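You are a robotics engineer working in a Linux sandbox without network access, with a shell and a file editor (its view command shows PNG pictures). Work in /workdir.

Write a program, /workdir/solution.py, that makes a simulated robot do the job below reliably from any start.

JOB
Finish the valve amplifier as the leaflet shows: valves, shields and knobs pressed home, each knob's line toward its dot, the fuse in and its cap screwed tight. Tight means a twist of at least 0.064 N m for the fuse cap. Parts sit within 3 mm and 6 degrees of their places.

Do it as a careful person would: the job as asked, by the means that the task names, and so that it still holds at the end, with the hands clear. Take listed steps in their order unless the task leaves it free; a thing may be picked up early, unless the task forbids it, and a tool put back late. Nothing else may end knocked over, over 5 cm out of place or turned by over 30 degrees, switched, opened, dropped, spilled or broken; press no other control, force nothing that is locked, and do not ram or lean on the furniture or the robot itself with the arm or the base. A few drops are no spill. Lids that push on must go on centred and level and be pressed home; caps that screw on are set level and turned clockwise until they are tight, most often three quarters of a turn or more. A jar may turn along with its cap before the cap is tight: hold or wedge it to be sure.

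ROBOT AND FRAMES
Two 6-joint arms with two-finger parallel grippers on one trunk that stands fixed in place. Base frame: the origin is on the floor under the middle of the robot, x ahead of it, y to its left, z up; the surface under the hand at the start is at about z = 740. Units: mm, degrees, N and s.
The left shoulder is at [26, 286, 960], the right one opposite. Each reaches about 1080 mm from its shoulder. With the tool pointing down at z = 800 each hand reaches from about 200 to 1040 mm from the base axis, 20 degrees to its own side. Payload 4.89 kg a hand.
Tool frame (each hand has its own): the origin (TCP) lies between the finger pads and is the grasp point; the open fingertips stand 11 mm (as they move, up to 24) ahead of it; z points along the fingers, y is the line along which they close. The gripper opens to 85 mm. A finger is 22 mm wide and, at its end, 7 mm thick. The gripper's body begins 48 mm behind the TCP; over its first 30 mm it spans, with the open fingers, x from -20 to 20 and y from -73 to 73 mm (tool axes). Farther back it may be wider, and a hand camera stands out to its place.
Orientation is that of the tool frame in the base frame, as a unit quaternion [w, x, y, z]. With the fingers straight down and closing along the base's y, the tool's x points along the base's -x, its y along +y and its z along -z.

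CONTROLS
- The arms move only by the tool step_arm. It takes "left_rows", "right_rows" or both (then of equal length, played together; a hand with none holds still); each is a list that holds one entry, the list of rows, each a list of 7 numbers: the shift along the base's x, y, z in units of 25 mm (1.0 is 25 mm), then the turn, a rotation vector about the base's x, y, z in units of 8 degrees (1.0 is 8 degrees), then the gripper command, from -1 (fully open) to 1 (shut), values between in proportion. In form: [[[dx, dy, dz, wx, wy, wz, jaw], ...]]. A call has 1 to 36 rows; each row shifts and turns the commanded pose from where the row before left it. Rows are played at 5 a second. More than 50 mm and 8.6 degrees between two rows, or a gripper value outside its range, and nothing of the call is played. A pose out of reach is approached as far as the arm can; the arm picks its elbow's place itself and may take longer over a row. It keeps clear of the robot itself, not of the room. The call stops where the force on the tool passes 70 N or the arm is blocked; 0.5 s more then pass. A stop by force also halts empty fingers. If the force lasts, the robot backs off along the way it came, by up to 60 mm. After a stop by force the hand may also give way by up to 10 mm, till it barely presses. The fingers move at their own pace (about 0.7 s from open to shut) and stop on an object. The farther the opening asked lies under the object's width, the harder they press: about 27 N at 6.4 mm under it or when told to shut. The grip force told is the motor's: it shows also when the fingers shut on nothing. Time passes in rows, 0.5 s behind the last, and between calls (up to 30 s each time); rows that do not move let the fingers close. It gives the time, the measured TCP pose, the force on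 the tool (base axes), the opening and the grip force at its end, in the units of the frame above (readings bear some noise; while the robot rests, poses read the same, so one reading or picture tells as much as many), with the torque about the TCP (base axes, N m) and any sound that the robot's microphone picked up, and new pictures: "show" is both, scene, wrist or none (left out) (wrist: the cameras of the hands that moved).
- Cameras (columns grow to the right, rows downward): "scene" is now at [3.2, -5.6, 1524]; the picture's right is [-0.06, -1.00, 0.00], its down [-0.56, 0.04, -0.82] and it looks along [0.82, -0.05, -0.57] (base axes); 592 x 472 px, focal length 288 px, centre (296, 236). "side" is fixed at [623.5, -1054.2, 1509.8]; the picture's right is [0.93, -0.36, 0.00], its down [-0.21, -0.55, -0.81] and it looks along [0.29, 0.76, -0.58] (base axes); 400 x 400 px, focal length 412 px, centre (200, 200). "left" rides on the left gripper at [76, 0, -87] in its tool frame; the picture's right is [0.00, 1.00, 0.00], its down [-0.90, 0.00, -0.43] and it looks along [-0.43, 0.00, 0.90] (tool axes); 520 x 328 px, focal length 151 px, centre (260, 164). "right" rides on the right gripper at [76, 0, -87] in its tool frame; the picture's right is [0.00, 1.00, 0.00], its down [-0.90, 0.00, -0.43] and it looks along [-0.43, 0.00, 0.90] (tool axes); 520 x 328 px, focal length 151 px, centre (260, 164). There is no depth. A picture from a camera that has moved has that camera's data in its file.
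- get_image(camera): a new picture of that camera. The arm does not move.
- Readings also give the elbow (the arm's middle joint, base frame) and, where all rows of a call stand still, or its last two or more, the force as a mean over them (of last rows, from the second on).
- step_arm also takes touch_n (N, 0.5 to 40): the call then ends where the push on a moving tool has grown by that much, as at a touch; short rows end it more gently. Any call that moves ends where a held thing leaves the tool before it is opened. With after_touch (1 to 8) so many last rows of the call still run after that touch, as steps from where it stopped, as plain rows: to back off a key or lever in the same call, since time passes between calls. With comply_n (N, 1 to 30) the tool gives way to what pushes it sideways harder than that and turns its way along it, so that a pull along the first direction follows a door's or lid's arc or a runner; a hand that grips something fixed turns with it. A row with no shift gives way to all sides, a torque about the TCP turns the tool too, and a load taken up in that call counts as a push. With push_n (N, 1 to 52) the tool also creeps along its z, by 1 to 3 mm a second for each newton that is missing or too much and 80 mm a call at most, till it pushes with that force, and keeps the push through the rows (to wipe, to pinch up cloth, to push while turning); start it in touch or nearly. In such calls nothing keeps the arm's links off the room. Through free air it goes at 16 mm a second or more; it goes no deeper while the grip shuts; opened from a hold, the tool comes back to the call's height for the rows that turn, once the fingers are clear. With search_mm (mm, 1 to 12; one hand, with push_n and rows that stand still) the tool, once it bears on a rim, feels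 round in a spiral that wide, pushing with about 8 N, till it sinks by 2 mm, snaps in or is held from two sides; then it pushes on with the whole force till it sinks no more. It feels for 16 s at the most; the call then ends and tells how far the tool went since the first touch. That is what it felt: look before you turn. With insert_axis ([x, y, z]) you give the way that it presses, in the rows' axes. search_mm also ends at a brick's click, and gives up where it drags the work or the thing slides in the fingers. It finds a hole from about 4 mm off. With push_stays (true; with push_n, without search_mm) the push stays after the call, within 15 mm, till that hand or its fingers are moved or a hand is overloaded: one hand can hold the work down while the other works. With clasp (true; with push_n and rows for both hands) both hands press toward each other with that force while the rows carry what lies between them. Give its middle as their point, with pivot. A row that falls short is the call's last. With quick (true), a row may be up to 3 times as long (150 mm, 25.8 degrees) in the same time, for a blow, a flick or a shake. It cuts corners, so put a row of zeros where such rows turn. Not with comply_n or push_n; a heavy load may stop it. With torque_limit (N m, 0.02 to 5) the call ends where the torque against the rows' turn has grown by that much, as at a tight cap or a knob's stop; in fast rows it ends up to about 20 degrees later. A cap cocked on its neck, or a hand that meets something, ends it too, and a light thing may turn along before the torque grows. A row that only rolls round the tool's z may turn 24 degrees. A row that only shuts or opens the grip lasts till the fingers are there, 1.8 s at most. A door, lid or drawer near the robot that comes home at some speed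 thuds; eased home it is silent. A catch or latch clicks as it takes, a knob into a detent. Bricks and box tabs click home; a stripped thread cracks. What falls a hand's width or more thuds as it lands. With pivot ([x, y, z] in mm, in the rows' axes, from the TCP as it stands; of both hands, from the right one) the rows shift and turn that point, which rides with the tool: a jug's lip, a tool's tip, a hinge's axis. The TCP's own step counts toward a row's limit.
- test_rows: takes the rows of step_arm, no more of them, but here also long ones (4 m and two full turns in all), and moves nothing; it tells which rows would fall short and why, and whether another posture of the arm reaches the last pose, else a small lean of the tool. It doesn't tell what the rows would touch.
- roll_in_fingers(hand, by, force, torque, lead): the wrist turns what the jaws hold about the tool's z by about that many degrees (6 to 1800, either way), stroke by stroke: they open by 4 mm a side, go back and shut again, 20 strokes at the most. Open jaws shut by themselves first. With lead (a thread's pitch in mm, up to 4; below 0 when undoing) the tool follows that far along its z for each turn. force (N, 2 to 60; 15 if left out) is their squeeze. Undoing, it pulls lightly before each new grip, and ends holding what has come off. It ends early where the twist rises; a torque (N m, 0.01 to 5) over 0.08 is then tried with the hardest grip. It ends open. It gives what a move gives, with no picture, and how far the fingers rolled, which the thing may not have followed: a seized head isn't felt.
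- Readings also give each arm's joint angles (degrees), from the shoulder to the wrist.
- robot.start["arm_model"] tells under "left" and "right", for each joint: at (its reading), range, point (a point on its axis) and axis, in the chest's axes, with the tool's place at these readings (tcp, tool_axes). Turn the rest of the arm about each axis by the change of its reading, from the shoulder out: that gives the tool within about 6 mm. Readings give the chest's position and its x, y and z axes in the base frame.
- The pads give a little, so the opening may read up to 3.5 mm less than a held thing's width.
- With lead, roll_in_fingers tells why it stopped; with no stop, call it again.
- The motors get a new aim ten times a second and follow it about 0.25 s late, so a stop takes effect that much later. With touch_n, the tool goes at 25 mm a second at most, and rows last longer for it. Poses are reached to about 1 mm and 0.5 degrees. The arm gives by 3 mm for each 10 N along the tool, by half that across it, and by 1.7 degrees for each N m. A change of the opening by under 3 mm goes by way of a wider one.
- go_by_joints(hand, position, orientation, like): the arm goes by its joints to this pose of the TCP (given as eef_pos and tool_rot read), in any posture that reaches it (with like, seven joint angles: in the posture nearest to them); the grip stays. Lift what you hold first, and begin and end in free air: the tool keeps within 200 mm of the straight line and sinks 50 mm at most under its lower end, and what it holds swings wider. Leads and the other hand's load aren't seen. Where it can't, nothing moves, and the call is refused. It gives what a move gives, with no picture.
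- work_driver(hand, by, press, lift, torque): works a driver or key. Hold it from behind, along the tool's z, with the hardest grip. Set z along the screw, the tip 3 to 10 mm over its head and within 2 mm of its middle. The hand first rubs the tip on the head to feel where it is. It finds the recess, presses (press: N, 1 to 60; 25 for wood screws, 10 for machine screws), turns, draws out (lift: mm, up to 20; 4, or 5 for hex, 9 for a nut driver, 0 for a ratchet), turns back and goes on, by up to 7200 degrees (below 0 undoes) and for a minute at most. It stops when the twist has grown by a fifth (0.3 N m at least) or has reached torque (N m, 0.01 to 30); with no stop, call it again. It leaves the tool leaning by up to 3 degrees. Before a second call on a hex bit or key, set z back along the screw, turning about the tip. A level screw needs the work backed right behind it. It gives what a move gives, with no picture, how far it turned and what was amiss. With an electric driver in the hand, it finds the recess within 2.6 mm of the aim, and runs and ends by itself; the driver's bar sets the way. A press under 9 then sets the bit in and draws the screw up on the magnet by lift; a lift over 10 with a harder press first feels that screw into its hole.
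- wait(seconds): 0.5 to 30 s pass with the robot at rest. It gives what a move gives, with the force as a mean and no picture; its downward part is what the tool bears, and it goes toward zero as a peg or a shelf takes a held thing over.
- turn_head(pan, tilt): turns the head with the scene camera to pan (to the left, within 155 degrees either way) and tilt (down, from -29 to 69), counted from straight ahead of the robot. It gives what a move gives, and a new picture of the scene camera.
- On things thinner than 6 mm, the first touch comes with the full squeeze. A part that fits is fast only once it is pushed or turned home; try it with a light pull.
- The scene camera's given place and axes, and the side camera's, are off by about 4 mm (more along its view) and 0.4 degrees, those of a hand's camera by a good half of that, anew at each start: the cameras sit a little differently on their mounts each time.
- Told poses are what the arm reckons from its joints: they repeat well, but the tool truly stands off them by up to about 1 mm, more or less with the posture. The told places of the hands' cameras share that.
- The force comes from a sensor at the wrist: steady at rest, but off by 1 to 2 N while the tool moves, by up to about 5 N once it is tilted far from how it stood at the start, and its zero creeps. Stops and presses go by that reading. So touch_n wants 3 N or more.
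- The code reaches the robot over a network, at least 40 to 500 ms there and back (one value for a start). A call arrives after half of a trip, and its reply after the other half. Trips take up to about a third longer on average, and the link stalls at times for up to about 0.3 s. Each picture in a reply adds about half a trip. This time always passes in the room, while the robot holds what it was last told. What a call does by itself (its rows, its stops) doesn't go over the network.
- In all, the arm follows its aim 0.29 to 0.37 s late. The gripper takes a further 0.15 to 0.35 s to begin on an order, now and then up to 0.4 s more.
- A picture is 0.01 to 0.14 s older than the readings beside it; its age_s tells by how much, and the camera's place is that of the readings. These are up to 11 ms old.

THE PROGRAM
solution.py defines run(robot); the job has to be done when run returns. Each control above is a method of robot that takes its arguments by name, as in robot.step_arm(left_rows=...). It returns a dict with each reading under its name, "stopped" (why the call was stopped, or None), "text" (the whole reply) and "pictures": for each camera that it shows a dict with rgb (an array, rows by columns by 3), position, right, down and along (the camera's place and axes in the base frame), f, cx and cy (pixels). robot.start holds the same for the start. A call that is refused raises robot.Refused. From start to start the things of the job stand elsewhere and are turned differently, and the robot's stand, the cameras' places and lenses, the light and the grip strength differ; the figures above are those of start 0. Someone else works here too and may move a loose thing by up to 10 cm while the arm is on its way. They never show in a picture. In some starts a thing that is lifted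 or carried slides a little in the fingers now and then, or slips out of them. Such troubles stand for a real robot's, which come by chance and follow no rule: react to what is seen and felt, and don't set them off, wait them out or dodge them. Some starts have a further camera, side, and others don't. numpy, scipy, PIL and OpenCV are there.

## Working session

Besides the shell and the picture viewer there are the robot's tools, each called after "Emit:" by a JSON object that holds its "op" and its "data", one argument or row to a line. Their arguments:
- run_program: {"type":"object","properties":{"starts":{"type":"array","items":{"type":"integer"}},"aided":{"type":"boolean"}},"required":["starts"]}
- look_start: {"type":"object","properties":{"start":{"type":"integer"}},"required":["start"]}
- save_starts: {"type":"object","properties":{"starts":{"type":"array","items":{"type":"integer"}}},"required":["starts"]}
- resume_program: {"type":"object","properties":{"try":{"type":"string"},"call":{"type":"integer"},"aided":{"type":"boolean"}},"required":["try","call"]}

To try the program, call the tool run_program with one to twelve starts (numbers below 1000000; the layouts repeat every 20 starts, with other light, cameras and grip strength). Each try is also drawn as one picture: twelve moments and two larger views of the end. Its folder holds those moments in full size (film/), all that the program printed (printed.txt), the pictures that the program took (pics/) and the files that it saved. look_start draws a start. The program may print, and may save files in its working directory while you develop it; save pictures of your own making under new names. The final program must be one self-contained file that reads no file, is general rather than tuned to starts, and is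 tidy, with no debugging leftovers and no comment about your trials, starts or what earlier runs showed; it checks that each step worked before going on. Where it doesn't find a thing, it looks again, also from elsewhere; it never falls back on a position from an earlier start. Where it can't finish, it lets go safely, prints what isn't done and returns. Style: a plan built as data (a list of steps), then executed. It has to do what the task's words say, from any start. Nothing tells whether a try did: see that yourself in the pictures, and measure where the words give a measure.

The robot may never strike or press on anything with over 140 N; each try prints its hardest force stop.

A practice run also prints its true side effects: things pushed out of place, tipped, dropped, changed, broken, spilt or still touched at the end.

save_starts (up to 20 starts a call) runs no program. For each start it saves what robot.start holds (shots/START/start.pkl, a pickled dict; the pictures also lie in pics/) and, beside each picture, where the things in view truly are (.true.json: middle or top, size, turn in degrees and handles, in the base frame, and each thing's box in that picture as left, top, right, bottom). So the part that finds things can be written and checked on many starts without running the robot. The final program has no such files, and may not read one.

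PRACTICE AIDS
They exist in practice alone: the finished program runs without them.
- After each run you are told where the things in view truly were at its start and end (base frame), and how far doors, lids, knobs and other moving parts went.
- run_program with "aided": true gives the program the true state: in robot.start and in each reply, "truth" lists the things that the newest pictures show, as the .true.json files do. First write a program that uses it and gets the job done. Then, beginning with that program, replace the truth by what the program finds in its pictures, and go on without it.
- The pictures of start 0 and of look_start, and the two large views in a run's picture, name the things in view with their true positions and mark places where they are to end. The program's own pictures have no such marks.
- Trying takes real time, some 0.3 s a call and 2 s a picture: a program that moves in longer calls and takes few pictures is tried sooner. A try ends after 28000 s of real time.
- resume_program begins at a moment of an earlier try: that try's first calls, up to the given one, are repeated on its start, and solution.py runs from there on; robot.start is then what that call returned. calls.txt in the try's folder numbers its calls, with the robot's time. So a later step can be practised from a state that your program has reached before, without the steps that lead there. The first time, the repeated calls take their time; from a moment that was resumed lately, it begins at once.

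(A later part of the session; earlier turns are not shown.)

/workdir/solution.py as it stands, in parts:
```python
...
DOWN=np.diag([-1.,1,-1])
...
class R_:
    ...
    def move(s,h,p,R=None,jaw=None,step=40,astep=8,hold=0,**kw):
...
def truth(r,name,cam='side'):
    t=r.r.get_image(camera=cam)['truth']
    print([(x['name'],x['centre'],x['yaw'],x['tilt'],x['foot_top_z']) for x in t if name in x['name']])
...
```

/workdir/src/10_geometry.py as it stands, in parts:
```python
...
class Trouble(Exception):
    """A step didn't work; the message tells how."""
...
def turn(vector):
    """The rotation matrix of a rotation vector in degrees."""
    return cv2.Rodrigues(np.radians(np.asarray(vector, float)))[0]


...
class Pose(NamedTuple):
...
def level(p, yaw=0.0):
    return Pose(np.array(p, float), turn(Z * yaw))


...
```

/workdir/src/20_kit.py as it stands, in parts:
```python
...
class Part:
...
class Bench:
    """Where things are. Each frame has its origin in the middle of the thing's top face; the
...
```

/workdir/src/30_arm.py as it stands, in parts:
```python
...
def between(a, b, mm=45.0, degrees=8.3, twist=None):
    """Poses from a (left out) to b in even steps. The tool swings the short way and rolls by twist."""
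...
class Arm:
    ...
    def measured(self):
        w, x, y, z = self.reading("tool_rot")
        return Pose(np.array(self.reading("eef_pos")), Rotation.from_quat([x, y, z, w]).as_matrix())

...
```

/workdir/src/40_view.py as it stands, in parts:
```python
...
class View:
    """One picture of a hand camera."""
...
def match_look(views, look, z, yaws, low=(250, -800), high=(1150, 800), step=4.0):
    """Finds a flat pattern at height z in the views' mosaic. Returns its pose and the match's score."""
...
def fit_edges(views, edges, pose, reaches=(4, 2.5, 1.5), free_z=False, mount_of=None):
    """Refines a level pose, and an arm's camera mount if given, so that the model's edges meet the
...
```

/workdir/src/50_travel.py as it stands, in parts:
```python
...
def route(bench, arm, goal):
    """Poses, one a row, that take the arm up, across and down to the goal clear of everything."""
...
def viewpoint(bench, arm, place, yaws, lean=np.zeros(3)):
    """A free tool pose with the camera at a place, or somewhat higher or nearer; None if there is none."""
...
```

```bash
cd /workdir; cat > src/70_setup.py <<'E'
# --------------------------------------------------------------------------- getting to know the bench


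class Workplace:
    """Both arms and what is known of the bench."""

    def __init__(self, robot):
        self.robot = robot
        self.arms = [Arm(robot, "left"), Arm(robot, "right")]
        self.bench = None

    def move_both(self, paths, look=True):
        """Moves both arms at once, and takes a picture with each if asked."""
        length = max(map(len, paths)) + look
        paths = [(path or [arm.pose]) for arm, path in zip(self.arms, paths)]
        paths = [path + path[-1:] * (length - len(path)) for path in paths]
        for first in range(0, length, 36):
            rows = {f"{arm.name}_rows": [arm.rows(path[first:first + 36])] for arm, path in zip(self.arms, paths)}
            reply = self.robot.step_arm(**rows, show="wrist" if look and first + 36 >= length else "none")
            for arm, path in zip(self.arms, paths):
                arm.reply = reply
                arm.pose = arm.measured() if reply["stopped"] else path[first:first + 36][-1]
            if reply["stopped"]:
                raise Trouble(f"the arms didn't get through ({reply['stopped']})")
        return [View(reply["pictures"][arm.name], arm) for arm in self.arms
                if arm.name in reply["pictures"]] if look else []

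    def park(self, arm):
        goal = Pose(np.array([470.0, 520.0 * arm.side, 1070.0]), DOWN)
        if norm(arm.pose.p - goal.p) > 5:
            arm.move(route(self.bench, arm, goal))

    def go(self, arm, goal, look=False):
        """Takes one arm to a pose, with the other one out of its way."""
        other = self.arms[arm is self.arms[0]]
        if min((pose.p[1] - other.pose.p[1]) * arm.side for pose in (arm.pose, goal)) < 430:
            self.park(other)
        return arm.move(route(self.bench, arm, goal), look)

    def find_bench(self):
        """Finds the chassis and the rack from high up. The mat and the leaflet lie behind the chassis."""
        self.move_both([between(arm.pose, Pose(np.r_[arm.pose.p[:2], 1100], DOWN)) for arm in self.arms], False)
        views, plate_z = [], TABLE_Z + MAT_HEIGHT + PLATE_HEIGHT
        for stations in (((620, 190), (790, 190)), ((800, 450), (520, 450), (500, 190))):
            for x, y in stations:
                views += self.move_both([between(arm.pose, Pose(np.array([x, y * arm.side, 1100.0]), DOWN))
                                         for arm in self.arms])
            chassis, score = match_look(views, PLATE_LOOK, plate_z, range(0, 360, 5))
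            chassis, share = fit_edges(views, PLATE_EDGES, chassis)
            if score > 0.55 and share > 0.4:
                break
        else:
            raise Trouble("the chassis wasn't found")
        mat = chassis @ level((0, 30, -PLATE_HEIGHT))
        rack, _ = match_look(views, RACK_LOOK, mat.p[2] + RACK_HEIGHT, mat.yaw + np.arange(-90, 90, 5),
                             mat.p[:2] - 560, mat.p[:2] + 560)
        self.bench = Bench(chassis, mat, mat @ level((17, 180, -MAT_HEIGHT)), rack)

    def calibrate(self, arm):
        """Measures how the camera sits on the hand, from turned and leaning views of the plate."""
        bench, views = self.bench, []
        for yaw, lean, aside in ((-80, 0 * X, 0), (0, 24 * X, 50), (0, -20 * Y, 0), (0, -24 * X, -50), (80, 0 * X, 0)):
            target = bench.chassis.at((0, -50, 0)) + Y * (40 * arm.side + aside)
            pose = viewpoint(bench, arm, target + turn(lean) @ Z * 195, [yaw], lean)
            if pose:
                views.append(self.go(arm, pose, look=True))
        chassis, share = fit_edges(views, PLATE_EDGES, bench.chassis, (5, 3, 2, 1.5), free_z=True, mount_of=arm)
        if share < 0.5:
            raise Trouble(f"the {arm.name} camera couldn't be calibrated")
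        bench.chassis = chassis

    def scan(self, offset=(0, 0), height=285):
        """Pictures of the whole bench, taken by both hands side by side."""
        bench, views = self.bench, []
        middle = bench.mat.p + (*offset, height)
        for row, x in enumerate((-215, -45, 125)):
            for y in (100, 280, 460)[::-1 if row % 2 else 1]:
                goals = [viewpoint(bench, arm, middle + (x, y - 280 + 280 * arm.side, 0), [0]) for arm in self.arms]
                views += self.move_both([route(bench, arm, goal) if goal else [arm.pose]
                                         for arm, goal in zip(self.arms, goals)])
        return views

    def refine_bench(self, views):
        bench = self.bench
        for name, edges in (("mat", MAT_EDGES), ("rack", RACK_EDGES), ("leaflet", LEAFLET_EDGES)):
            pose, share = fit_edges(views, edges, getattr(bench, name), (6, 3, 1.5))
            if share > 0.3:
                setattr(bench, name, pose)


E
cat > dev_log.py <<'E'
import pickle, time as _time
class Logged:
    """Development only: records pictures and truth."""
    def __init__(s, robot):
        s._r = robot; s.start = robot.start; s.Refused = robot.Refused; s.log = []; s.n = 0; s.tag = ''; s.t = 0; s.truth = robot.start.get('truth')
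    def __getattr__(s, name):
        f = getattr(s._r, name)
        def call(**kw):
            r = f(**kw); s.n += 1; s.t = r.get('time', s.t)
            for cam, p in (r.get('pictures') or {}).items():
                s.truth = r.get('truth')
                if cam in ('left', 'right'):
                    s.log.append(dict(tag=s.tag, cam=cam, call=s.n, pic=p, truth=r.get('truth'), read={k: v for k, v in r.items() if k not in ('pictures', 'truth', 'text')}))
            return r
        return call
    def save(s, **extra):
        pickle.dump(s.log, open('log.pkl', 'wb')); pickle.dump(extra, open('extra.pkl', 'wb'))
BYNAME = {k.name: k for k in KINDS}; BYNAME['amplifier fuse'] = FUSE
def true_part(t):
    k = BYNAME[t['name']]
    R = turn(Z * t['yaw']) @ turn(X * t['tilt'])
    return Part(k, Pose(np.array(t['centre']) - R[:, 2] * k.length / 2, R))
E
cat > dev_collect.py <<'E'
def run(robot):
    robot = Logged(robot); w = Workplace(robot); rng = np.random.default_rng(int(robot.start['left_eef_pos'][0] * 10))
    info = {}
    try:
        robot.tag = 'over'; w.find_bench(); b = w.bench
        robot.tag = 'cal'
        for arm in w.arms:
            w.calibrate(arm); info[arm.name] = (arm.mount.copy(), tuple(b.chassis)); print(robot.t, arm.name, arm.mount.round(2), b.chassis.p.round(1), round(b.chassis.yaw, 2))
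        robot.tag = 'scan'; views = w.scan(); w.refine_bench(views)
        print(robot.t, [(n, getattr(b, n).p.round(1).tolist(), round(getattr(b, n).yaw, 1)) for n in ('mat', 'rack', 'leaflet')])
        th = {(t['name'], tuple(t['centre'])): t for l in robot.log for t in l['truth'] if t['name'] in BYNAME}
        b.parts = [true_part(t) for t in th.values()]
        robot.tag = 'close'
        for arm in w.arms:
            mine = [p for p in b.parts if (p.middle[1] - b.chassis.p[1]) * arm.side > 0]
            while mine:
                p = min(mine, key=lambda p: norm(p.middle - arm.pose.p)); mine.remove(p)
                for i in range(4 if p.tilt > 10 else 2):
                    top = max(p.pose.p[2], p.pose.at(Z * p.kind.length)[2])
                    yaw = rng.uniform(-70, 70)
                    place = np.r_[p.middle[:2], top + rng.uniform(120, 160)] + turn(Z * yaw) @ np.array([rng.uniform(-75, 15), rng.uniform(-70, 70), 0])
                    pose = viewpoint(b, arm, place, [yaw, 0])
                    if pose: w.go(arm, pose, look=True)
        print(robot.t, len(b.parts), len(robot.log))
    finally:
        robot.save(**info)
E
cat src/*.py dev_log.py dev_collect.py > solution.py
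```

```text
(no output)
```

Emit:
{"op": "run_program", "data": {
  "starts": [23,26],
  "aided": true
}}

```text
start 23: the program crashed; ended at 72 s after 24 calls; force stops 0; side effects: none; picture: runs/008_start23/film.png
truly, at the start (base frame, mm): power valve middle [975.0, 177.0, 755.0], turned -95.0 degrees; power valve middle [931.0, 211.0, 761.0], turned 110.0 degrees; rectifier valve middle [563.0, 97.0, 780.0], turned 55.0 degrees; small valve middle [685.0, 225.0, 788.0], turned -90.0 degrees; small valve middle [750.0, 225.0, 788.0], turned -90.0 degrees; small valve middle [815.0, 225.0, 788.0], turned -90.0 degrees; valve shield middle [613.0, -369.0, 781.0], turned 60.0 degrees; valve shield middle [722.0, -415.0, 781.0], turned 132.0 degrees; valve shield middle [866.0, -245.0, 781.0], turned -179.0 degrees; fuse cap middle [558.0, -107.0, 752.0], turned 19.0 degrees; control knob middle [840.0, -25.0, 758.0], turned -112.0 degrees; control knob middle [847.0, -160.0, 758.0], turned -167.0 degrees; control knob middle [547.0, -157.0, 752.0], turned -91.0 degrees; control knob middle [860.0, -346.0, 758.0], turned -62.0 degrees; valve rack middle [735.0, 195.0, 757.0], turned -90.0 degrees; amplifier chassis middle [710.0, -70.0, 800.0], turned -90.0 degrees
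truly, at the end (base frame, mm): power valve middle [975.0, 177.0, 755.0], turned -95.0 degrees; power valve middle [931.0, 211.0, 761.0], turned 110.0 degrees; rectifier valve middle [563.0, 97.0, 780.0], turned 55.0 degrees; small valve middle [685.0, 225.0, 788.0], turned -90.0 degrees; small valve middle [750.0, 225.0, 788.0], turned -90.0 degrees; small valve middle [815.0, 225.0, 788.0], turned -90.0 degrees; valve shield middle [613.0, -369.0, 781.0], turned 60.0 degrees; valve shield middle [722.0, -415.0, 781.0], turned 132.0 degrees; valve shield middle [866.0, -245.0, 781.0], turned -179.0 degrees; fuse cap middle [558.0, -107.0, 752.0], turned 19.0 degrees; control knob middle [840.0, -25.0, 758.0], turned -112.0 degrees; control knob middle [847.0, -160.0, 758.0], turned -167.0 degrees; control knob middle [547.0, -157.0, 752.0], turned -91.0 degrees; control knob middle [860.0, -346.0, 758.0], turned -62.0 degrees; amplifier leaflet middle [1017.0, -74.0, 873.0], turned -91.0 degrees; amplifier chassis middle [710.0, -70.0, 800.0], turned -90.0 degrees
27.6 left [-0.67  0.16  2.43 -0.04  0.11  0.08] [709.4 -70.  791.9] -90.13
48.7 right [-0.44 -0.08  1.53 -0.06  0.09  0.21] [709.6 -70.1 793. ] -90.13
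71.5 [('mat', [739.8, -70.4, 747.4], np.float64(-90.1)), ('rack', [734.6, 194.8, 765.8], np.float64(-90.0)), ('leaflet', [921.1, -75.7, 740.0], np.float64(-90.6))]
Traceback (most recent call last):
  File "solution.py", line 728, in run
    if pose: w.go(arm, pose, look=True)
             ~~~~^^^^^^^^^^^^^^^^^^^^^^
  File "solution.py", line 630, in go
    self.park(other)
    ~~~~~~~~~^^^^^^^
  File "solution.py", line 624, in park
    arm.move(route(self.bench, arm, goal))
             ~~~~~^^^^^^^^^^^^^^^^^^^^^^^
  File "solution.py", line 573, in route
    raise Trouble(f"no clear way for the {arm.name} arm")
<run_path>.Trouble: no clear way for the right arm

start 26: the program crashed; ended at 34 s after 10 calls; force stops 0; side effects: none; picture: runs/008_start26/film.png
truly, at the start (base frame, mm): power valve middle [645.0, -267.0, 799.0], turned 57.0 degrees; power valve middle [589.0, -218.0, 799.0], turned -73.0 degrees; rectifier valve middle [798.0, -236.0, 789.0], turned 168.0 degrees; small valve middle [765.0, -175.0, 788.0], turned 90.0 degrees; small valve middle [700.0, -175.0, 788.0], turned 90.0 degrees; small valve middle [635.0, -175.0, 788.0], turned 90.0 degrees; valve shield middle [717.0, 603.0, 772.0], turned 161.0 degrees; valve shield middle [822.0, 514.0, 781.0], turned -172.0 degrees; valve shield middle [592.0, 281.0, 781.0], turned 42.0 degrees; fuse cap middle [796.0, 351.0, 761.0], turned 140.0 degrees; control knob middle [576.0, 511.0, 758.0], turned -113.0 degrees; control knob middle [605.0, 150.0, 758.0], turned -102.0 degrees; control knob middle [668.0, 492.0, 758.0], turned -176.0 degrees; control knob middle [546.0, 425.0, 758.0], turned 167.0 degrees; amplifier leaflet middle [434.0, 137.0, 873.0], turned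 90.0 degrees; valve rack middle [715.0, -145.0, 757.0], turned 90.0 degrees
truly, at the end (base frame, mm): power valve middle [645.0, -267.0, 799.0], turned 57.0 degrees; power valve middle [589.0, -218.0, 799.0], turned -73.0 degrees; rectifier valve middle [798.0, -236.0, 789.0], turned 168.0 degrees; small valve middle [765.0, -175.0, 788.0], turned 90.0 degrees; small valve middle [700.0, -175.0, 788.0], turned 90.0 degrees; small valve middle [635.0, -175.0, 788.0], turned 90.0 degrees; valve shield middle [717.0, 603.0, 772.0], turned 161.0 degrees; valve shield middle [822.0, 514.0, 781.0], turned -172.0 degrees; valve shield middle [592.0, 281.0, 781.0], turned 42.0 degrees; fuse cap middle [796.0, 351.0, 761.0], turned 140.0 degrees; control knob middle [576.0, 511.0, 758.0], turned -113.0 degrees; control knob middle [605.0, 150.0, 758.0], turned -102.0 degrees; control knob middle [668.0, 492.0, 758.0], turned -176.0 degrees; control knob middle [546.0, 425.0, 758.0], turned 167.0 degrees
29.2 left [ 0.97 -1.81  2.12  0.12 -0.05 -0.02] [740.  119.2 792.5] 89.87
Traceback (most recent call last):
  File "solution.py", line 713, in run
    w.calibrate(arm); info[arm.name] = (arm.mount.copy(), tuple(b.chassis)); print(robot.t, arm.name, arm.mount.round(2), b.chassis.p.round(1), round(b.chassis.yaw, 2))
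    ~~~~~~~~~~~^^^^^
  File "solution.py", line 659, in calibrate
    views.append(self.go(arm, pose, look=True))
                 ~~~~~~~^^^^^^^^^^^^^^^^^^^^^^
  File "solution.py", line 631, in go
    return arm.move(route(self.bench, arm, goal), look)
                    ~~~~~^^^^^^^^^^^^^^^^^^^^^^^
  File "solution.py", line 573, in route
    raise Trouble(f"no clear way for the {arm.name} arm")
<run_path>.Trouble: no clear way for the right arm
```

```bash
cd /workdir; ls -d runs/*|tail -2; df -h . | tail -1
```

```text
runs/008_start23
runs/008_start26
/dev/vda        252G  1.6G   80G   2% /
```

```bash
cd /workdir && ls -la . src tools && cat src/10_geometry.py src/20_kit.py
```

```text
.:
total 84
drwxr-xr-x  9 agent agent  4096 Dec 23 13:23 .
drwxr-xr-x 22 root  root   4096 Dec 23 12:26 ..
-rw-r--r--  1 agent agent  1609 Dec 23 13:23 dev_collect.py
-rw-r--r--  1 agent agent  1144 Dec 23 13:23 dev_log.py
-rw-r--r--  1 agent agent  2460 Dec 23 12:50 lib0.py
drwxr-xr-x  2 agent agent  4096 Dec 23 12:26 pics
drwxr-xr-x 10 agent agent  4096 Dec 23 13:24 runs
drwxr-xr-x 22 agent agent  4096 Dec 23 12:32 shots
-rw-r--r--  1 agent agent 32762 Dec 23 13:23 solution.py
drwxr-xr-x  2 agent agent  4096 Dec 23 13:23 src
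drwxr-xr-x  3 agent agent  4096 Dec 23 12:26 start0
drwxr-xr-x  2 agent agent  4096 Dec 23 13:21 tools
drwxr-xr-x  2 agent agent  4096 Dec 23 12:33 v

src:
total 48
drwxr-xr-x 2 agent agent 4096 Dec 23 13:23 .
drwxr-xr-x 9 agent agent 4096 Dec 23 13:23 ..
-rw-r--r-- 1 agent agent 3490 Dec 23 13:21 10_geometry.py
-rw-r--r-- 1 agent agent 6475 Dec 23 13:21 20_kit.py
-rw-r--r-- 1 agent agent 6052 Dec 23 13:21 30_arm.py
-rw-r--r-- 1 agent agent 5569 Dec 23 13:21 40_view.py
-rw-r--r-- 1 agent agent 3605 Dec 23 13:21 50_travel.py
-rw-r--r-- 1 agent agent 4818 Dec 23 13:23 70_setup.py

tools:
total 40
drwxr-xr-x 2 agent agent 4096 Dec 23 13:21 .
drwxr-xr-x 9 agent agent 4096 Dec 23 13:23 ..
-rw-r--r-- 1 agent agent 2383 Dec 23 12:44 cal0.py
-rw-r--r-- 1 agent agent 2050 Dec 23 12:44 cal1.py
-rw-r--r-- 1 agent agent  890 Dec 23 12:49 grip.py
-rw-r--r-- 1 agent agent  429 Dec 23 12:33 mont.py
-rw-r--r-- 1 agent agent  598 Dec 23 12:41 sheet.py
-rw-r--r-- 1 agent agent  687 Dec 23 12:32 summ.py
-rw-r--r-- 1 agent agent  840 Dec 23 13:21 t_ik.py
-rw-r--r-- 1 agent agent 2244 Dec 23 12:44 vis0.py
"""Finishes the valve amplifier: valves, shields, fuse, fuse cap and knobs, in the leaflet's order.

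The hand cameras are calibrated on the chassis' printed plate. A small network marks the two ends of
every part in their pictures, and several views give each part's pose. A planner with a model of
the arms and the table picks collision-free grips; parts that lie, or that the fitting hand can't
reach, are first set down on a free spot. Units are mm, degrees, N and s.
"""
import base64
import itertools
import lzma
from dataclasses import dataclass, field
from functools import lru_cache
from typing import NamedTuple

import cv2
import numpy as np
from scipy.optimize import least_squares
from scipy.spatial.transform import Rotation

# ---------------------------------------------------------------------------------- geometry

X, Y, Z = np.eye(3)
DOWN = np.diag([-1.0, 1.0, -1.0])
norm = np.linalg.norm


class Trouble(Exception):
    """A step didn't work; the message tells how."""


def unit(v):
    return v / (norm(v, axis=-1, keepdims=True) + 1e-12)


def wrap(degrees):
    return (degrees + 180) % 360 - 180


def turn(vector):
    """The rotation matrix of a rotation vector in degrees."""
    return cv2.Rodrigues(np.radians(np.asarray(vector, float)))[0]


def turn_vector(matrix):
    return Rotation.from_matrix(matrix).as_rotvec(degrees=True)


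def angle_between(a, b):
    return np.degrees(np.arctan2(norm(np.cross(a, b)), a @ b))


def swing(a, b):
    """The shortest rotation that takes direction a to direction b."""
    axis = np.cross(a, b)
    return turn((unit(axis) if norm(axis) > 1e-9 else X) * angle_between(a, b))


def heading(v):
    return np.degrees(np.arctan2(v[1], v[0]))


class Pose(NamedTuple):
    p: np.ndarray
    R: np.ndarray

    def __matmul__(self, other):
        return Pose(self.at(other.p), self.R @ other.R)

    def at(self, points):
        return np.asarray(points, float) @ self.R.T + self.p

    def local(self, points):
        return (points - self.p) @ self.R

    def inverse(self):
        return Pose(-self.p @ self.R, self.R.T)

    def shifted(self, by):
        return Pose(self.p + by, self.R)

    @property
    def axis(self):
        return self.R[:, 2]

    @property
    def yaw(self):
        return heading(self.R[:, 0])


def level(p, yaw=0.0):
    return Pose(np.array(p, float), turn(Z * yaw))


def box_gap(excess):
    """The signed distance to a box, from how far points stand out past each pair of its faces."""
    return norm(np.maximum(excess, 0), axis=-1) + np.minimum(excess.max(-1), 0)


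class Box(NamedTuple):
    frame: Pose
    low: tuple
    high: tuple

    def gap(self, points):
        local = self.frame.local(points)
        return box_gap(np.maximum(np.subtract(self.low, local), local - self.high))


class Rod(NamedTuple):
    frame: Pose
    length: float
    radius: float

    def gap(self, points):
        x, y, z = self.frame.local(points).T
        return box_gap(np.c_[np.hypot(x, y) - self.radius, np.maximum(-z, z - self.length)])


def balls(a, b, radius):
    """A row of overlapping balls (x, y, z, radius) from a to b."""
    count = int(norm(np.subtract(b, a)) / max(radius * 0.8, 6)) + 2
    return np.c_[np.linspace(a, b, count), np.full(count, radius)]


def carried(pose, shape):
    return np.c_[pose.at(shape[:, :3]), shape[:, 3]]


def clearance(shape, solids):
    return min(((solid.gap(shape[:, :3]) - shape[:, 3]).min() for solid in solids), default=99.0)


# ----------------------------------------------------------------------------------- the kit


class Kind(NamedTuple):
    """A sort of part: a body of revolution whose axis runs from its foot to its top."""
    name: str
    count: int
    length: float
    radius: float
    width: float          # where the fingers hold it
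    tips: tuple           # heights over the foot for the fingertips in a grip from the top
    waists: tuple         # heights over the foot for a grip from the side
    entry: float          # height of the foot over the plate where it first meets its seat
    home: float           # ... and where it is home
    push: float


POWER = Kind("power valve", 2, 100, 16, 30, (42, 58), (52, 66), 11.5, 0, 26)
RECTIFIER = Kind("rectifier valve", 1, 80, 16, 30, (36, 48), (44, 54), 11.5, 0, 26)
SMALL = Kind("small valve", 3, 58.5, 10.5, 21, (28, 35), (32, 40), 18, 0.5, 22)
SHIELD = Kind("valve shield", 3, 63.5, 14.5, 28.5, (30, 42), (34, 46), 58, 3.3, 18)
KNOB = Kind("control knob", 4, 19, 13, 21, (5.5, 8), (13,), 14, 2, 18)
CAP = Kind("fuse cap", 1, 25, 11.5, 23, (8, 12), (14,), 31.5, 15, 8)
FUSE = Kind("fuse", 1, 32, 3.2, 6.4, (24.5,), (22,), 23, -0.5, 8)
KINDS = (POWER, RECTIFIER, SMALL, SHIELD, KNOB, CAP, FUSE)


class Seat(NamedTuple):
    """A place on the chassis' plate: x to the right and y to the back of its middle."""
    name: str
    kind: Kind
    x: float
    y: float


OCTAL_SEATS = (Seat("left power valve", POWER, -62, 58), Seat("right power valve", POWER, 0, 58),
               Seat("rectifier", RECTIFIER, 62, 58))
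SMALL_SEATS = tuple(Seat(f"valve V{i + 1}", SMALL, -115 + 60 * i, -8) for i in range(3))
SHIELD_SEATS = tuple(Seat(f"shield V{i + 1}", SHIELD, -115 + 60 * i, -8) for i in range(3))
FUSE_SEAT = Seat("fuse", FUSE, 85, -8)
CAP_SEAT = Seat("fuse cap", CAP, 85, -8)
KNOB_SEATS = tuple(Seat(f"{name} knob", KNOB, -120 + 65 * i, -64)
                   for i, name in enumerate(("gain", "bass", "treble", "level")))
SEATS = (*OCTAL_SEATS, *SMALL_SEATS, *SHIELD_SEATS, FUSE_SEAT, CAP_SEAT, *KNOB_SEATS)

TABLE_Z = 740.0
MAT_HEIGHT, RACK_HEIGHT, PLATE_HEIGHT = 9.0, 17.0, 45.0
CAP_PITCH, CAP_TORQUE, CAP_TIGHT_FOOT = 1.5, 0.11, 11.0


def line(a, b, step=8):
    """Points and tangents along a straight edge."""
    a, b = np.array(a, float), np.array(b, float)
    points = np.linspace(a, b, int(norm(b - a) / step) + 2)
    return np.c_[points, np.tile(unit(b - a), (len(points), 1))]


def ring(x, y, z, radius, count=12):
    """Points and tangents round a level circle."""
    a = np.arange(count) * 2 * np.pi / count
    return np.c_[x + radius * np.cos(a), y + radius * np.sin(a), 0 * a + z, -np.sin(a), np.cos(a), 0 * a]


def outline(*corners, step=12):
    return np.vstack([line(a, b, step) for a, b in zip(corners, corners[1:] + corners[:1])])


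def rectangle(x, y):
    return outline((-x, -y, 0), (x, -y, 0), (x, y, 0), (-x, y, 0))


PLATE_EDGES = np.vstack(
    [line((-155, -41, 0), (155, -41, 0)), line((-150, -90.7, 0), (150, -90.7, 0))]
    + [line((x, -86, 0), (x, -46, 0), 5) for x in (-160.9, 160.9)]
    + [ring(seat.x, -46, 0, 2.5, 8) for seat in KNOB_SEATS])
RACK_EDGES = rectangle(55, 115)
MAT_EDGES = rectangle(400, 165)
LEAFLET_SLOPE = 27.0
LEAFLET_EDGES = outline((-210, 0, 1), (210, 0, 1), (210, 134, 264), (-210, 134, 264))

# How the chassis and the rack look from above: (left, front, right, back) patches, each with its
# lightness and blueness, painted in this order.
PLATE_LOOK = (((-185, -115, 185, 115), (0.4, 0.5)), ((-165, -95, 165, 95), (0.85, -0.2)),
              ((-161, -91, 161, -41), (0.15, 0)), ((-162, 28, -102, 95), (0.1, 0)),
              ((102, 28, 162, 95), (0.1, 0)),
              *(((seat.x - 16, 42, seat.x + 16, 74), (0.2, 0)) for seat in OCTAL_SEATS))
RACK_LOOK = (((-75, -135, 75, 135), (0.4, 0.5)), ((-55, -115, 55, 115), (0.65, -0.6)))


@dataclass(eq=False)
class Part:
    kind: Kind
    pose: Pose            # origin at the foot, z toward the top
    seat: Seat = None
    failures: int = 0

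    @property
    def middle(self):
        return self.pose.at(Z * self.kind.length / 2)

    @property
    def tilt(self):
        return angle_between(self.pose.axis, Z)

    @property
    def solid(self):
        return Rod(self.pose, self.kind.length, self.kind.radius)


@dataclass
class Bench:
    """Where things are. Each frame has its origin in the middle of the thing's top face; the
    leaflet's is in the middle of its foot."""
    chassis: Pose
    mat: Pose
    leaflet: Pose
    rack: Pose
    parts: list = field(default_factory=list)

    def floors(self):
        """The surfaces that parts stand on; fingers may come close to these."""
        return [Box(self.mat, (-2000, -2000, -500), (2000, 2000, -MAT_HEIGHT)),
                Box(self.mat, (-400, -165, -20), (400, 165, 0)),
                Box(self.rack, (-55, -115, -RACK_HEIGHT), (55, 115, 0)),
                Box(self.chassis, (-165, -95, -PLATE_HEIGHT), (165, 95, 0))]

    def floor_z(self, point):
        return max(box.frame.p[2] + box.high[2] for box in self.floors()
                   if (abs(box.frame.local(point)[:2]) <= box.high[:2]).all())

    def obstacles(self, without=None, seat=None):
        """All else that the arm must keep off, but for one part and one seat's own fittings."""
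        sheet = self.leaflet @ Pose(np.zeros(3), turn(-X * LEAFLET_SLOPE))
        solids = [Box(sheet, (-213, -3, 0), (213, 8, 300)),
                  Box(self.leaflet, (-213, 0, 0), (213, 195, 4)),
                  Box(self.leaflet, (-213, 60, 0), (213, 195, 120)),
                  Box(self.chassis, (-163, 25, 0), (-101, 91, 58)),
                  Box(self.chassis, (101, 25, 0), (163, 91, 58)),
                  Box(self.mat, (700, -900, -500), (1500, 900, 280))]
        fittings = ((OCTAL_SEATS, 11.5, 18), (SMALL_SEATS, 18, 14), ((FUSE_SEAT,), 23, 9), (KNOB_SEATS, 14, 5))
        solids += [Rod(self.chassis @ level((s.x, s.y, 0)), height, radius)
                   for seats, height, radius in fittings for s in seats if not (seat and s[2:] == seat[2:])]
        return solids + [part.solid for part in self.parts
                         if part is not without and not (seat and part.seat and part.seat[2:] == seat[2:])]

    def seat_pose(self, seat):
        return self.chassis @ level((seat.x, seat.y, seat.kind.home))

    def loose(self, kind=None):
        return [part for part in self.parts if part.seat is None and kind in (None, part.kind)]
```

```bash
cd /workdir && cat src/30_arm.py src/40_view.py src/50_travel.py
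```

```text
# ---------------------------------------------------------------------------------- the arms

FULL_OPENING = 85.0


def fingertip(opening):
    """How far the fingertips stand ahead of the TCP."""
    return np.sqrt(57.15 ** 2 - (opening / 2 - 5) ** 2) - 32


@lru_cache(None)
def hand_shape(opening):
    """Balls that cover the gripper, its camera and its flange, in the tool frame."""
    half, tip = opening / 2, fingertip(opening)
    shape = [balls((0, -12, -67), (0, 12, -67), 20), balls((0, -26, -90), (0, 26, -90), 19),
             balls((0, 0, -132), (0, 0, -250), 44), balls((-42, -6, -97), (-42, 6, -97), 19),
             balls((81, -12, -99), (81, 12, -99), 20), balls((40, 0, -120), (70, 0, -106), 12)]
    for side in (-1, 1):
        shape += [[(x, side * (half + out), tip - back, 0)] for x in (-11, -4, 4, 11)
                  for out, back in ((0, 0), (7.5, 0), (12, 7), (13, 17), (13, 27), (0, 12), (0, 24))]
        for x in (-9, 9):
            shape.append(balls((x, side * (half + 7), tip - 45), (x, side * 13, -77), 10))
            shape.append(balls((x / 2, side * (half + 22), tip - 49), (x / 2, side * (56 + opening / 11), -78), 10))
    return np.vstack(shape)


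def between(a, b, mm=45.0, degrees=8.3, twist=None):
    """Poses from a (left out) to b in even steps. The tool swings the short way and rolls by twist."""
    lean = turn_vector(swing(a.axis, b.axis))
    if twist is None:
        twist = roll_between(a, b)
    count = int(max(norm(b.p - a.p) / mm, np.hypot(norm(lean), twist) * 1.02 / degrees)) + 1
    return [Pose(a.p + t * (b.p - a.p), turn(lean * t) @ a.R @ turn(Z * twist * t))
            for t in np.arange(1, count + 1) / count]


def roll_between(a, b):
    return heading((swing(a.axis, b.axis) @ a.R).T @ b.R[:, 0])


class Arm:
    """One arm: its commanded pose, its kinematics and its camera's mounting error."""

    def __init__(self, robot, name):
        self.robot, self.name, self.side = robot, name, 1 if name == "left" else -1
        self.reply = robot.start
        self.pose = self.measured()
        self.opening = FULL_OPENING
        self.mount = np.zeros(6)
        self.load = None
        model = robot.start["arm_model"][name]
        points, axis = np.array(model["point"]), np.array(model["axis"][1])
        flat = points - np.outer(points @ axis, axis)
        self.base = points[0] + robot.start["chest position"]
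        self.upper, self.fore, self.knuckle = norm(np.diff(flat[[1, 3, 4, 6]], axis=0), axis=1)
        self.offset = (points[6] - points[0]) @ axis
        self.hand = norm(points[6] - model["tcp"]) + 100
        self.knuckle = np.sqrt(self.knuckle ** 2 - 100 ** 2)

    def reading(self, what):
        return self.reply[f"{self.name}_{what}"]

    def measured(self):
        w, x, y, z = self.reading("tool_rot")
        return Pose(np.array(self.reading("eef_pos")), Rotation.from_quat([x, y, z, w]).as_matrix())

    def posture(self, pose):
        """The last joint's angle, the reach left to spare and the links' points; None if out of reach."""
        wrist = pose.p - self.hand * pose.axis
        span = np.hypot(*(wrist - self.base)[:2])
        if span < 300:
            return None
        bearing = np.radians(heading(wrist - self.base)) - np.arcsin(self.offset / span)
        across = np.array([-np.sin(bearing), np.cos(bearing), 0])
        out = unit(np.cross(pose.axis, across))
        roll = heading(-out @ pose.R)
        corner = wrist - self.knuckle * out
        end = corner - self.offset * across
        reach = norm(end - self.base)
        spare = self.upper + self.fore - 8 - reach
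        if spare < 0 or abs(roll) > 171 or abs(pose.axis @ across) > 0.9:
            return None
        along = (end - self.base) / reach
        ahead = (reach ** 2 + self.upper ** 2 - self.fore ** 2) / (2 * reach)
        elbow = self.base + ahead * along + np.sqrt(self.upper ** 2 - ahead ** 2) * np.cross(along, across)
        return roll, spare, (wrist, corner, end, elbow)

    def shape(self, pose, opening):
        """Balls that cover the whole arm at a pose; None if it is out of reach."""
        posture = self.posture(pose)
        if posture is None:
            return None
        wrist, corner, end, elbow = posture[2]
        return np.vstack([carried(pose, hand_shape(round(opening))), balls(wrist, corner + 0.2 * (corner - wrist), 52),
                          balls(corner, end + 0.15 * (end - corner), 52), balls(end, elbow, 50)])

    def rows(self, poses):
        jaw = float(np.clip(1 - 2 * self.opening / FULL_OPENING, -1, 1))
        return [[*((b.p - a.p) / 25).tolist(), *(turn_vector(b.R @ a.R.T) / 8).tolist(), jaw]
                for a, b in zip([self.pose] + poses, poses)]

    def play(self, poses, show="none", **options):
        """Moves through the poses, one a row. Returns why the call was stopped, or None."""
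        for first in range(0, len(poses), 36):
            some, last = poses[first:first + 36], first + 36 >= len(poses)
            self.reply = self.robot.step_arm(**{f"{self.name}_rows": [self.rows(some)]},
                                             show=show if last else "none", **options)
            self.pose = self.measured() if "now the measured" in self.reply["text"] else some[-1]
            if self.reply["stopped"]:
                self.pose = self.measured()
                return self.reply["stopped"]
        return None

    def move(self, poses, look=False):
        """A move through free air, with a picture at its end if asked."""
        stopped = self.play(poses + poses[-1:] * look, show="wrist" if look else "none")
        if stopped or norm(self.measured().p - self.pose.p) > 5:
            self.pose = self.measured()
            raise Trouble(f"the {self.name} arm didn't get through ({stopped or 'it fell short'})")
        return View(self.reply["pictures"][self.name], self) if look else None

    def set_opening(self, opening):
        self.opening = opening
        self.play([self.pose] * 2)
        return self.reading("opening")


# ------------------------------------------------------------------ pictures and rigid things


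class View:
    """One picture of a hand camera."""

    def __init__(self, picture, arm):
        self.arm, self.rgb = arm, picture["rgb"].astype(np.float32)
        u, _, vt = np.linalg.svd(np.array([picture["right"], picture["down"], picture["along"]]).T)
        self.told = Pose(np.array(picture["position"], float), u @ vt)
        self.focal, self.centre = picture["f"], np.array([picture["cx"], picture["cy"]]) - 0.5
        self.smooth = cv2.GaussianBlur(self.rgb, (0, 0), 0.6)
        self.marks = None

    @property
    def camera(self):
        return self.told @ Pose(self.arm.mount[:3], turn(self.arm.mount[3:]))

    def project(self, points):
        local = self.camera.local(points)
        return local[..., :2] / np.maximum(local[..., 2:], 1) * self.focal + self.centre

    def shows(self, pixels):
        """Whether pixels lie in the picture and clear of the gripper."""
        u, v = pixels[..., 0] - self.centre[0], pixels[..., 1]
        return (abs(u) < self.centre[0] - 4) & (v > 4) & (v < 174 + 0.5 * np.maximum(abs(u) - 70, 0))

    def sample(self, pixels, image=None):
        return cv2.remap(self.rgb if image is None else image, pixels.astype(np.float32), None,
                         cv2.INTER_CUBIC, borderValue=(128, 128, 128))

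    def find_edges(self, edges, reach):
        """Looks across each model edge for the picture's edge: its pixels, normals and which were found."""
        pixels = self.project(edges[:, :3])
        normals = unit(self.project(edges[:, :3] + 0.1 * edges[:, 3:]) - pixels) @ [[0, 1], [-1, 0]]
        offsets = np.arange(-reach - 0.5, reach + 0.51, 0.25)
        profile = self.sample(pixels[:, None] + normals[:, None] * offsets[:, None], self.smooth)
        slope, offsets = norm(profile[:, 4:] - profile[:, :-4], axis=2), offsets[2:-2]
        best = (slope * np.exp(-0.5 * (offsets / reach) ** 2)).argmax(1)
        peak = slope[np.arange(len(best)), best]
        weight = np.maximum(slope - 0.7 * peak[:, None], 0) * (abs(offsets - offsets[best, None]) < 1.3)
        shift = weight @ offsets / (weight.sum(1) + 1e-9)
        found = (peak > 10) & (abs(offsets[best]) < reach - 0.2) & self.shows(pixels)
        return pixels + normals * shift[:, None], normals, found


def ground_grid(low, high, step, z):
    xs, ys = (np.arange(a, b, step) for a, b in zip(low, high))
    return np.dstack([*np.meshgrid(xs, ys), np.full((len(ys), len(xs)), z)])


def match_look(views, look, z, yaws, low=(250, -800), high=(1150, 800), step=4.0):
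    """Finds a flat pattern at height z in the views' mosaic. Returns its pose and the match's score."""
    grid = ground_grid(low, high, step, z)
    total, weights = np.zeros((*grid.shape[:2], 2)), np.full(grid.shape[:2], 1e-12)
    for view in views:
        pixels = view.project(grid)
        rgb = view.sample(pixels, view.smooth)
        light = np.maximum(rgb.mean(2), 0)
        weight = view.shows(pixels) * unit(view.camera.p - grid)[..., 2] ** 6
        total += weight[..., None] * np.dstack([light / 255, (rgb[..., 2] - rgb[..., 0]) / (light + 30)])
        weights += weight
    mosaic = (total / weights[..., None]).astype(np.float32)
    half = np.ceil(np.hypot(*look[0][0][:2]) / step) * step
    cells = ground_grid((-half, -half), (half + 1, half + 1), step, 0)
    best = (None, -1.0)
    for yaw in yaws:
        x, y, _ = np.moveaxis(cells @ turn(Z * yaw), 2, 0)
        pattern = np.full((*x.shape, 2), np.nan, np.float32)
        for (left, front, right, back), colour in look:
            pattern[(x >= left) & (x <= right) & (y >= front) & (y <= back)] = colour
        mask = (~np.isnan(pattern)).astype(np.float32)
        score = np.nan_to_num(cv2.matchTemplate(mosaic, np.nan_to_num(pattern), cv2.TM_CCOEFF_NORMED, mask=mask),
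                              posinf=0, neginf=0)
        score[score > 1] = 0
        row, column = np.unravel_index(score.argmax(), score.shape)
        if score[row, column] > best[1]:
            best = (level(grid[row, column] + (half, half, 0), yaw), score[row, column])
    return best


def fit_edges(views, edges, pose, reaches=(4, 2.5, 1.5), free_z=False, mount_of=None):
    """Refines a level pose, and an arm's camera mount if given, so that the model's edges meet the
    pictures'. Returns the pose and the share of the edges in view that fit."""
    spreads = np.array([30, 30, 3 if free_z else 0.01, 10] + [2.5, 2.5, 3.5, 0.25, 0.25, 0.25] * bool(mount_of))
    state, share = np.r_[np.zeros(4), mount_of.mount if mount_of else []], 0.0

    def placed(state):
        if mount_of:
            mount_of.mount = state[4:]
        return level(pose.p + state[:3], pose.yaw + state[3])

    for reach in reaches:
        now = placed(state)
        found = [view.find_edges(np.c_[now.at(edges[:, :3]), edges[:, 3:] @ now.R.T], reach) for view in views]

        def misses(state):
            points = placed(state).at(edges[:, :3])
            return np.concatenate([((view.project(points) - pixels) * normals).sum(1)[seen]
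                                   for view, (pixels, normals, seen) in zip(views, found)] + [0.3 * state / spreads])

        result = least_squares(misses, state, loss="cauchy", f_scale=reach / 5, x_scale=spreads, max_nfev=15)
        state = result.x
        in_view = sum(view.shows(view.project(now.at(edges[:, :3]))).sum() for view in views)
        share = (abs(result.fun[:-len(state)]) < 0.6).sum() / max(in_view, 40)
    return placed(state), share


# ------------------------------------------------------------------------------ path planning

CAMERA = np.array([76.0, 0.0, -87.0])


def room(bench, arm, poses, opening, without=None, seat=None):
    """How far the arm keeps from the floors and from all else at these poses; negative if out of reach."""
    shapes = [arm.shape(pose, opening) for pose in poses]
    if any(shape is None for shape in shapes):
        return -99.0, -99.0
    shape = np.vstack(shapes)
    return clearance(shape, bench.floors()), clearance(shape, bench.obstacles(without, seat))


def path_room(bench, arm, start, poses):
    """The least clearance of the arm and its load along a path; negative if it can't be followed."""
    poses = [pose for a, b in zip([start] + poses, poses) for pose in between(a, b, 20, 9)]
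    postures = [arm.posture(pose) for pose in poses]
    if None in postures or max(abs(np.diff([0] + [p[0] - postures[0][0] for p in postures]))) > 60:
        return -99.0
    opening = max(arm.opening, arm.load.part.kind.width) if arm.load else arm.opening
    shape = [arm.shape(pose, opening) for pose in poses]
    if arm.load:
        shape += [carried(pose, arm.load.shape) for pose in poses]
    return clearance(np.vstack(shape), bench.floors() + bench.obstacles(arm.load and arm.load.part))


def route(bench, arm, goal):
    """Poses, one a row, that take the arm up, across and down to the goal clear of everything."""
    start = arm.pose
    ends = min(path_room(bench, arm, pose, [pose]) for pose in (start, goal))
    twist = roll_between(start, goal)
    rolls = [arm.posture(pose) for pose in (start, goal)]
    if None not in rolls:
        twist += 360 * round((rolls[0][0] - rolls[1][0] - twist) / 360)
    best = (-99.0, None)
    for rise, via in itertools.product((0, 25, 55, 90, 140, 220), (False, True)):
        height = max(start.p[2], goal.p[2]) + rise
        up, over = (pose.shifted(Z * (height - pose.p[2])) for pose in (start, goal))
        across = between(up, over, twist=twist)
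        if via:
            front = -bench.leaflet.R[:, 1] + unit((arm.base - (up.p + over.p) / 2) * (1, 1, 0)) / 2
            across = between(up, over, min(30, norm(over.p - up.p) / 9 + 1), twist=twist)
            across = [pose.shifted(front * 60 * np.sin(np.pi * (i + 1) / len(across)))
                      for i, pose in enumerate(across)]
        poses = ((between(start, up) + [up] if up.p[2] > start.p[2] + 1 else []) + across
                 + ([over] + between(over, goal, 35) if over.p[2] > goal.p[2] + 1 else []))
        poses[-1] = goal
        gap = path_room(bench, arm, start, poses)
        if gap >= min(14, ends - 1) and gap > -99:
            return poses
        best = max(best, (gap, poses), key=lambda option: option[0])
    if best[0] < min(4, ends - 3) or best[1] is None:
        raise Trouble(f"no clear way for the {arm.name} arm")
    return best[1]


def camera_pose(place, yaw=0.0, lean=np.zeros(3)):
    """The tool pose that puts the hand's camera at a place."""
    R = turn(lean) @ turn(Z * yaw) @ DOWN
    return Pose(place - R @ CAMERA, R)


def viewpoint(bench, arm, place, yaws, lean=np.zeros(3)):
    """A free tool pose with the camera at a place, or somewhat higher or nearer; None if there is none."""
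    inward = unit((arm.base - place) * (1, 1, 0))
    for shift in (0 * Z, 30 * Z, 40 * inward, 70 * Z, 50 * Z + 80 * inward, 130 * Z + 40 * inward):
        for yaw in yaws:
            pose = camera_pose(place + shift, yaw, lean)
            if path_room(bench, arm, pose, [pose]) > 16:
                return pose
    return None
```

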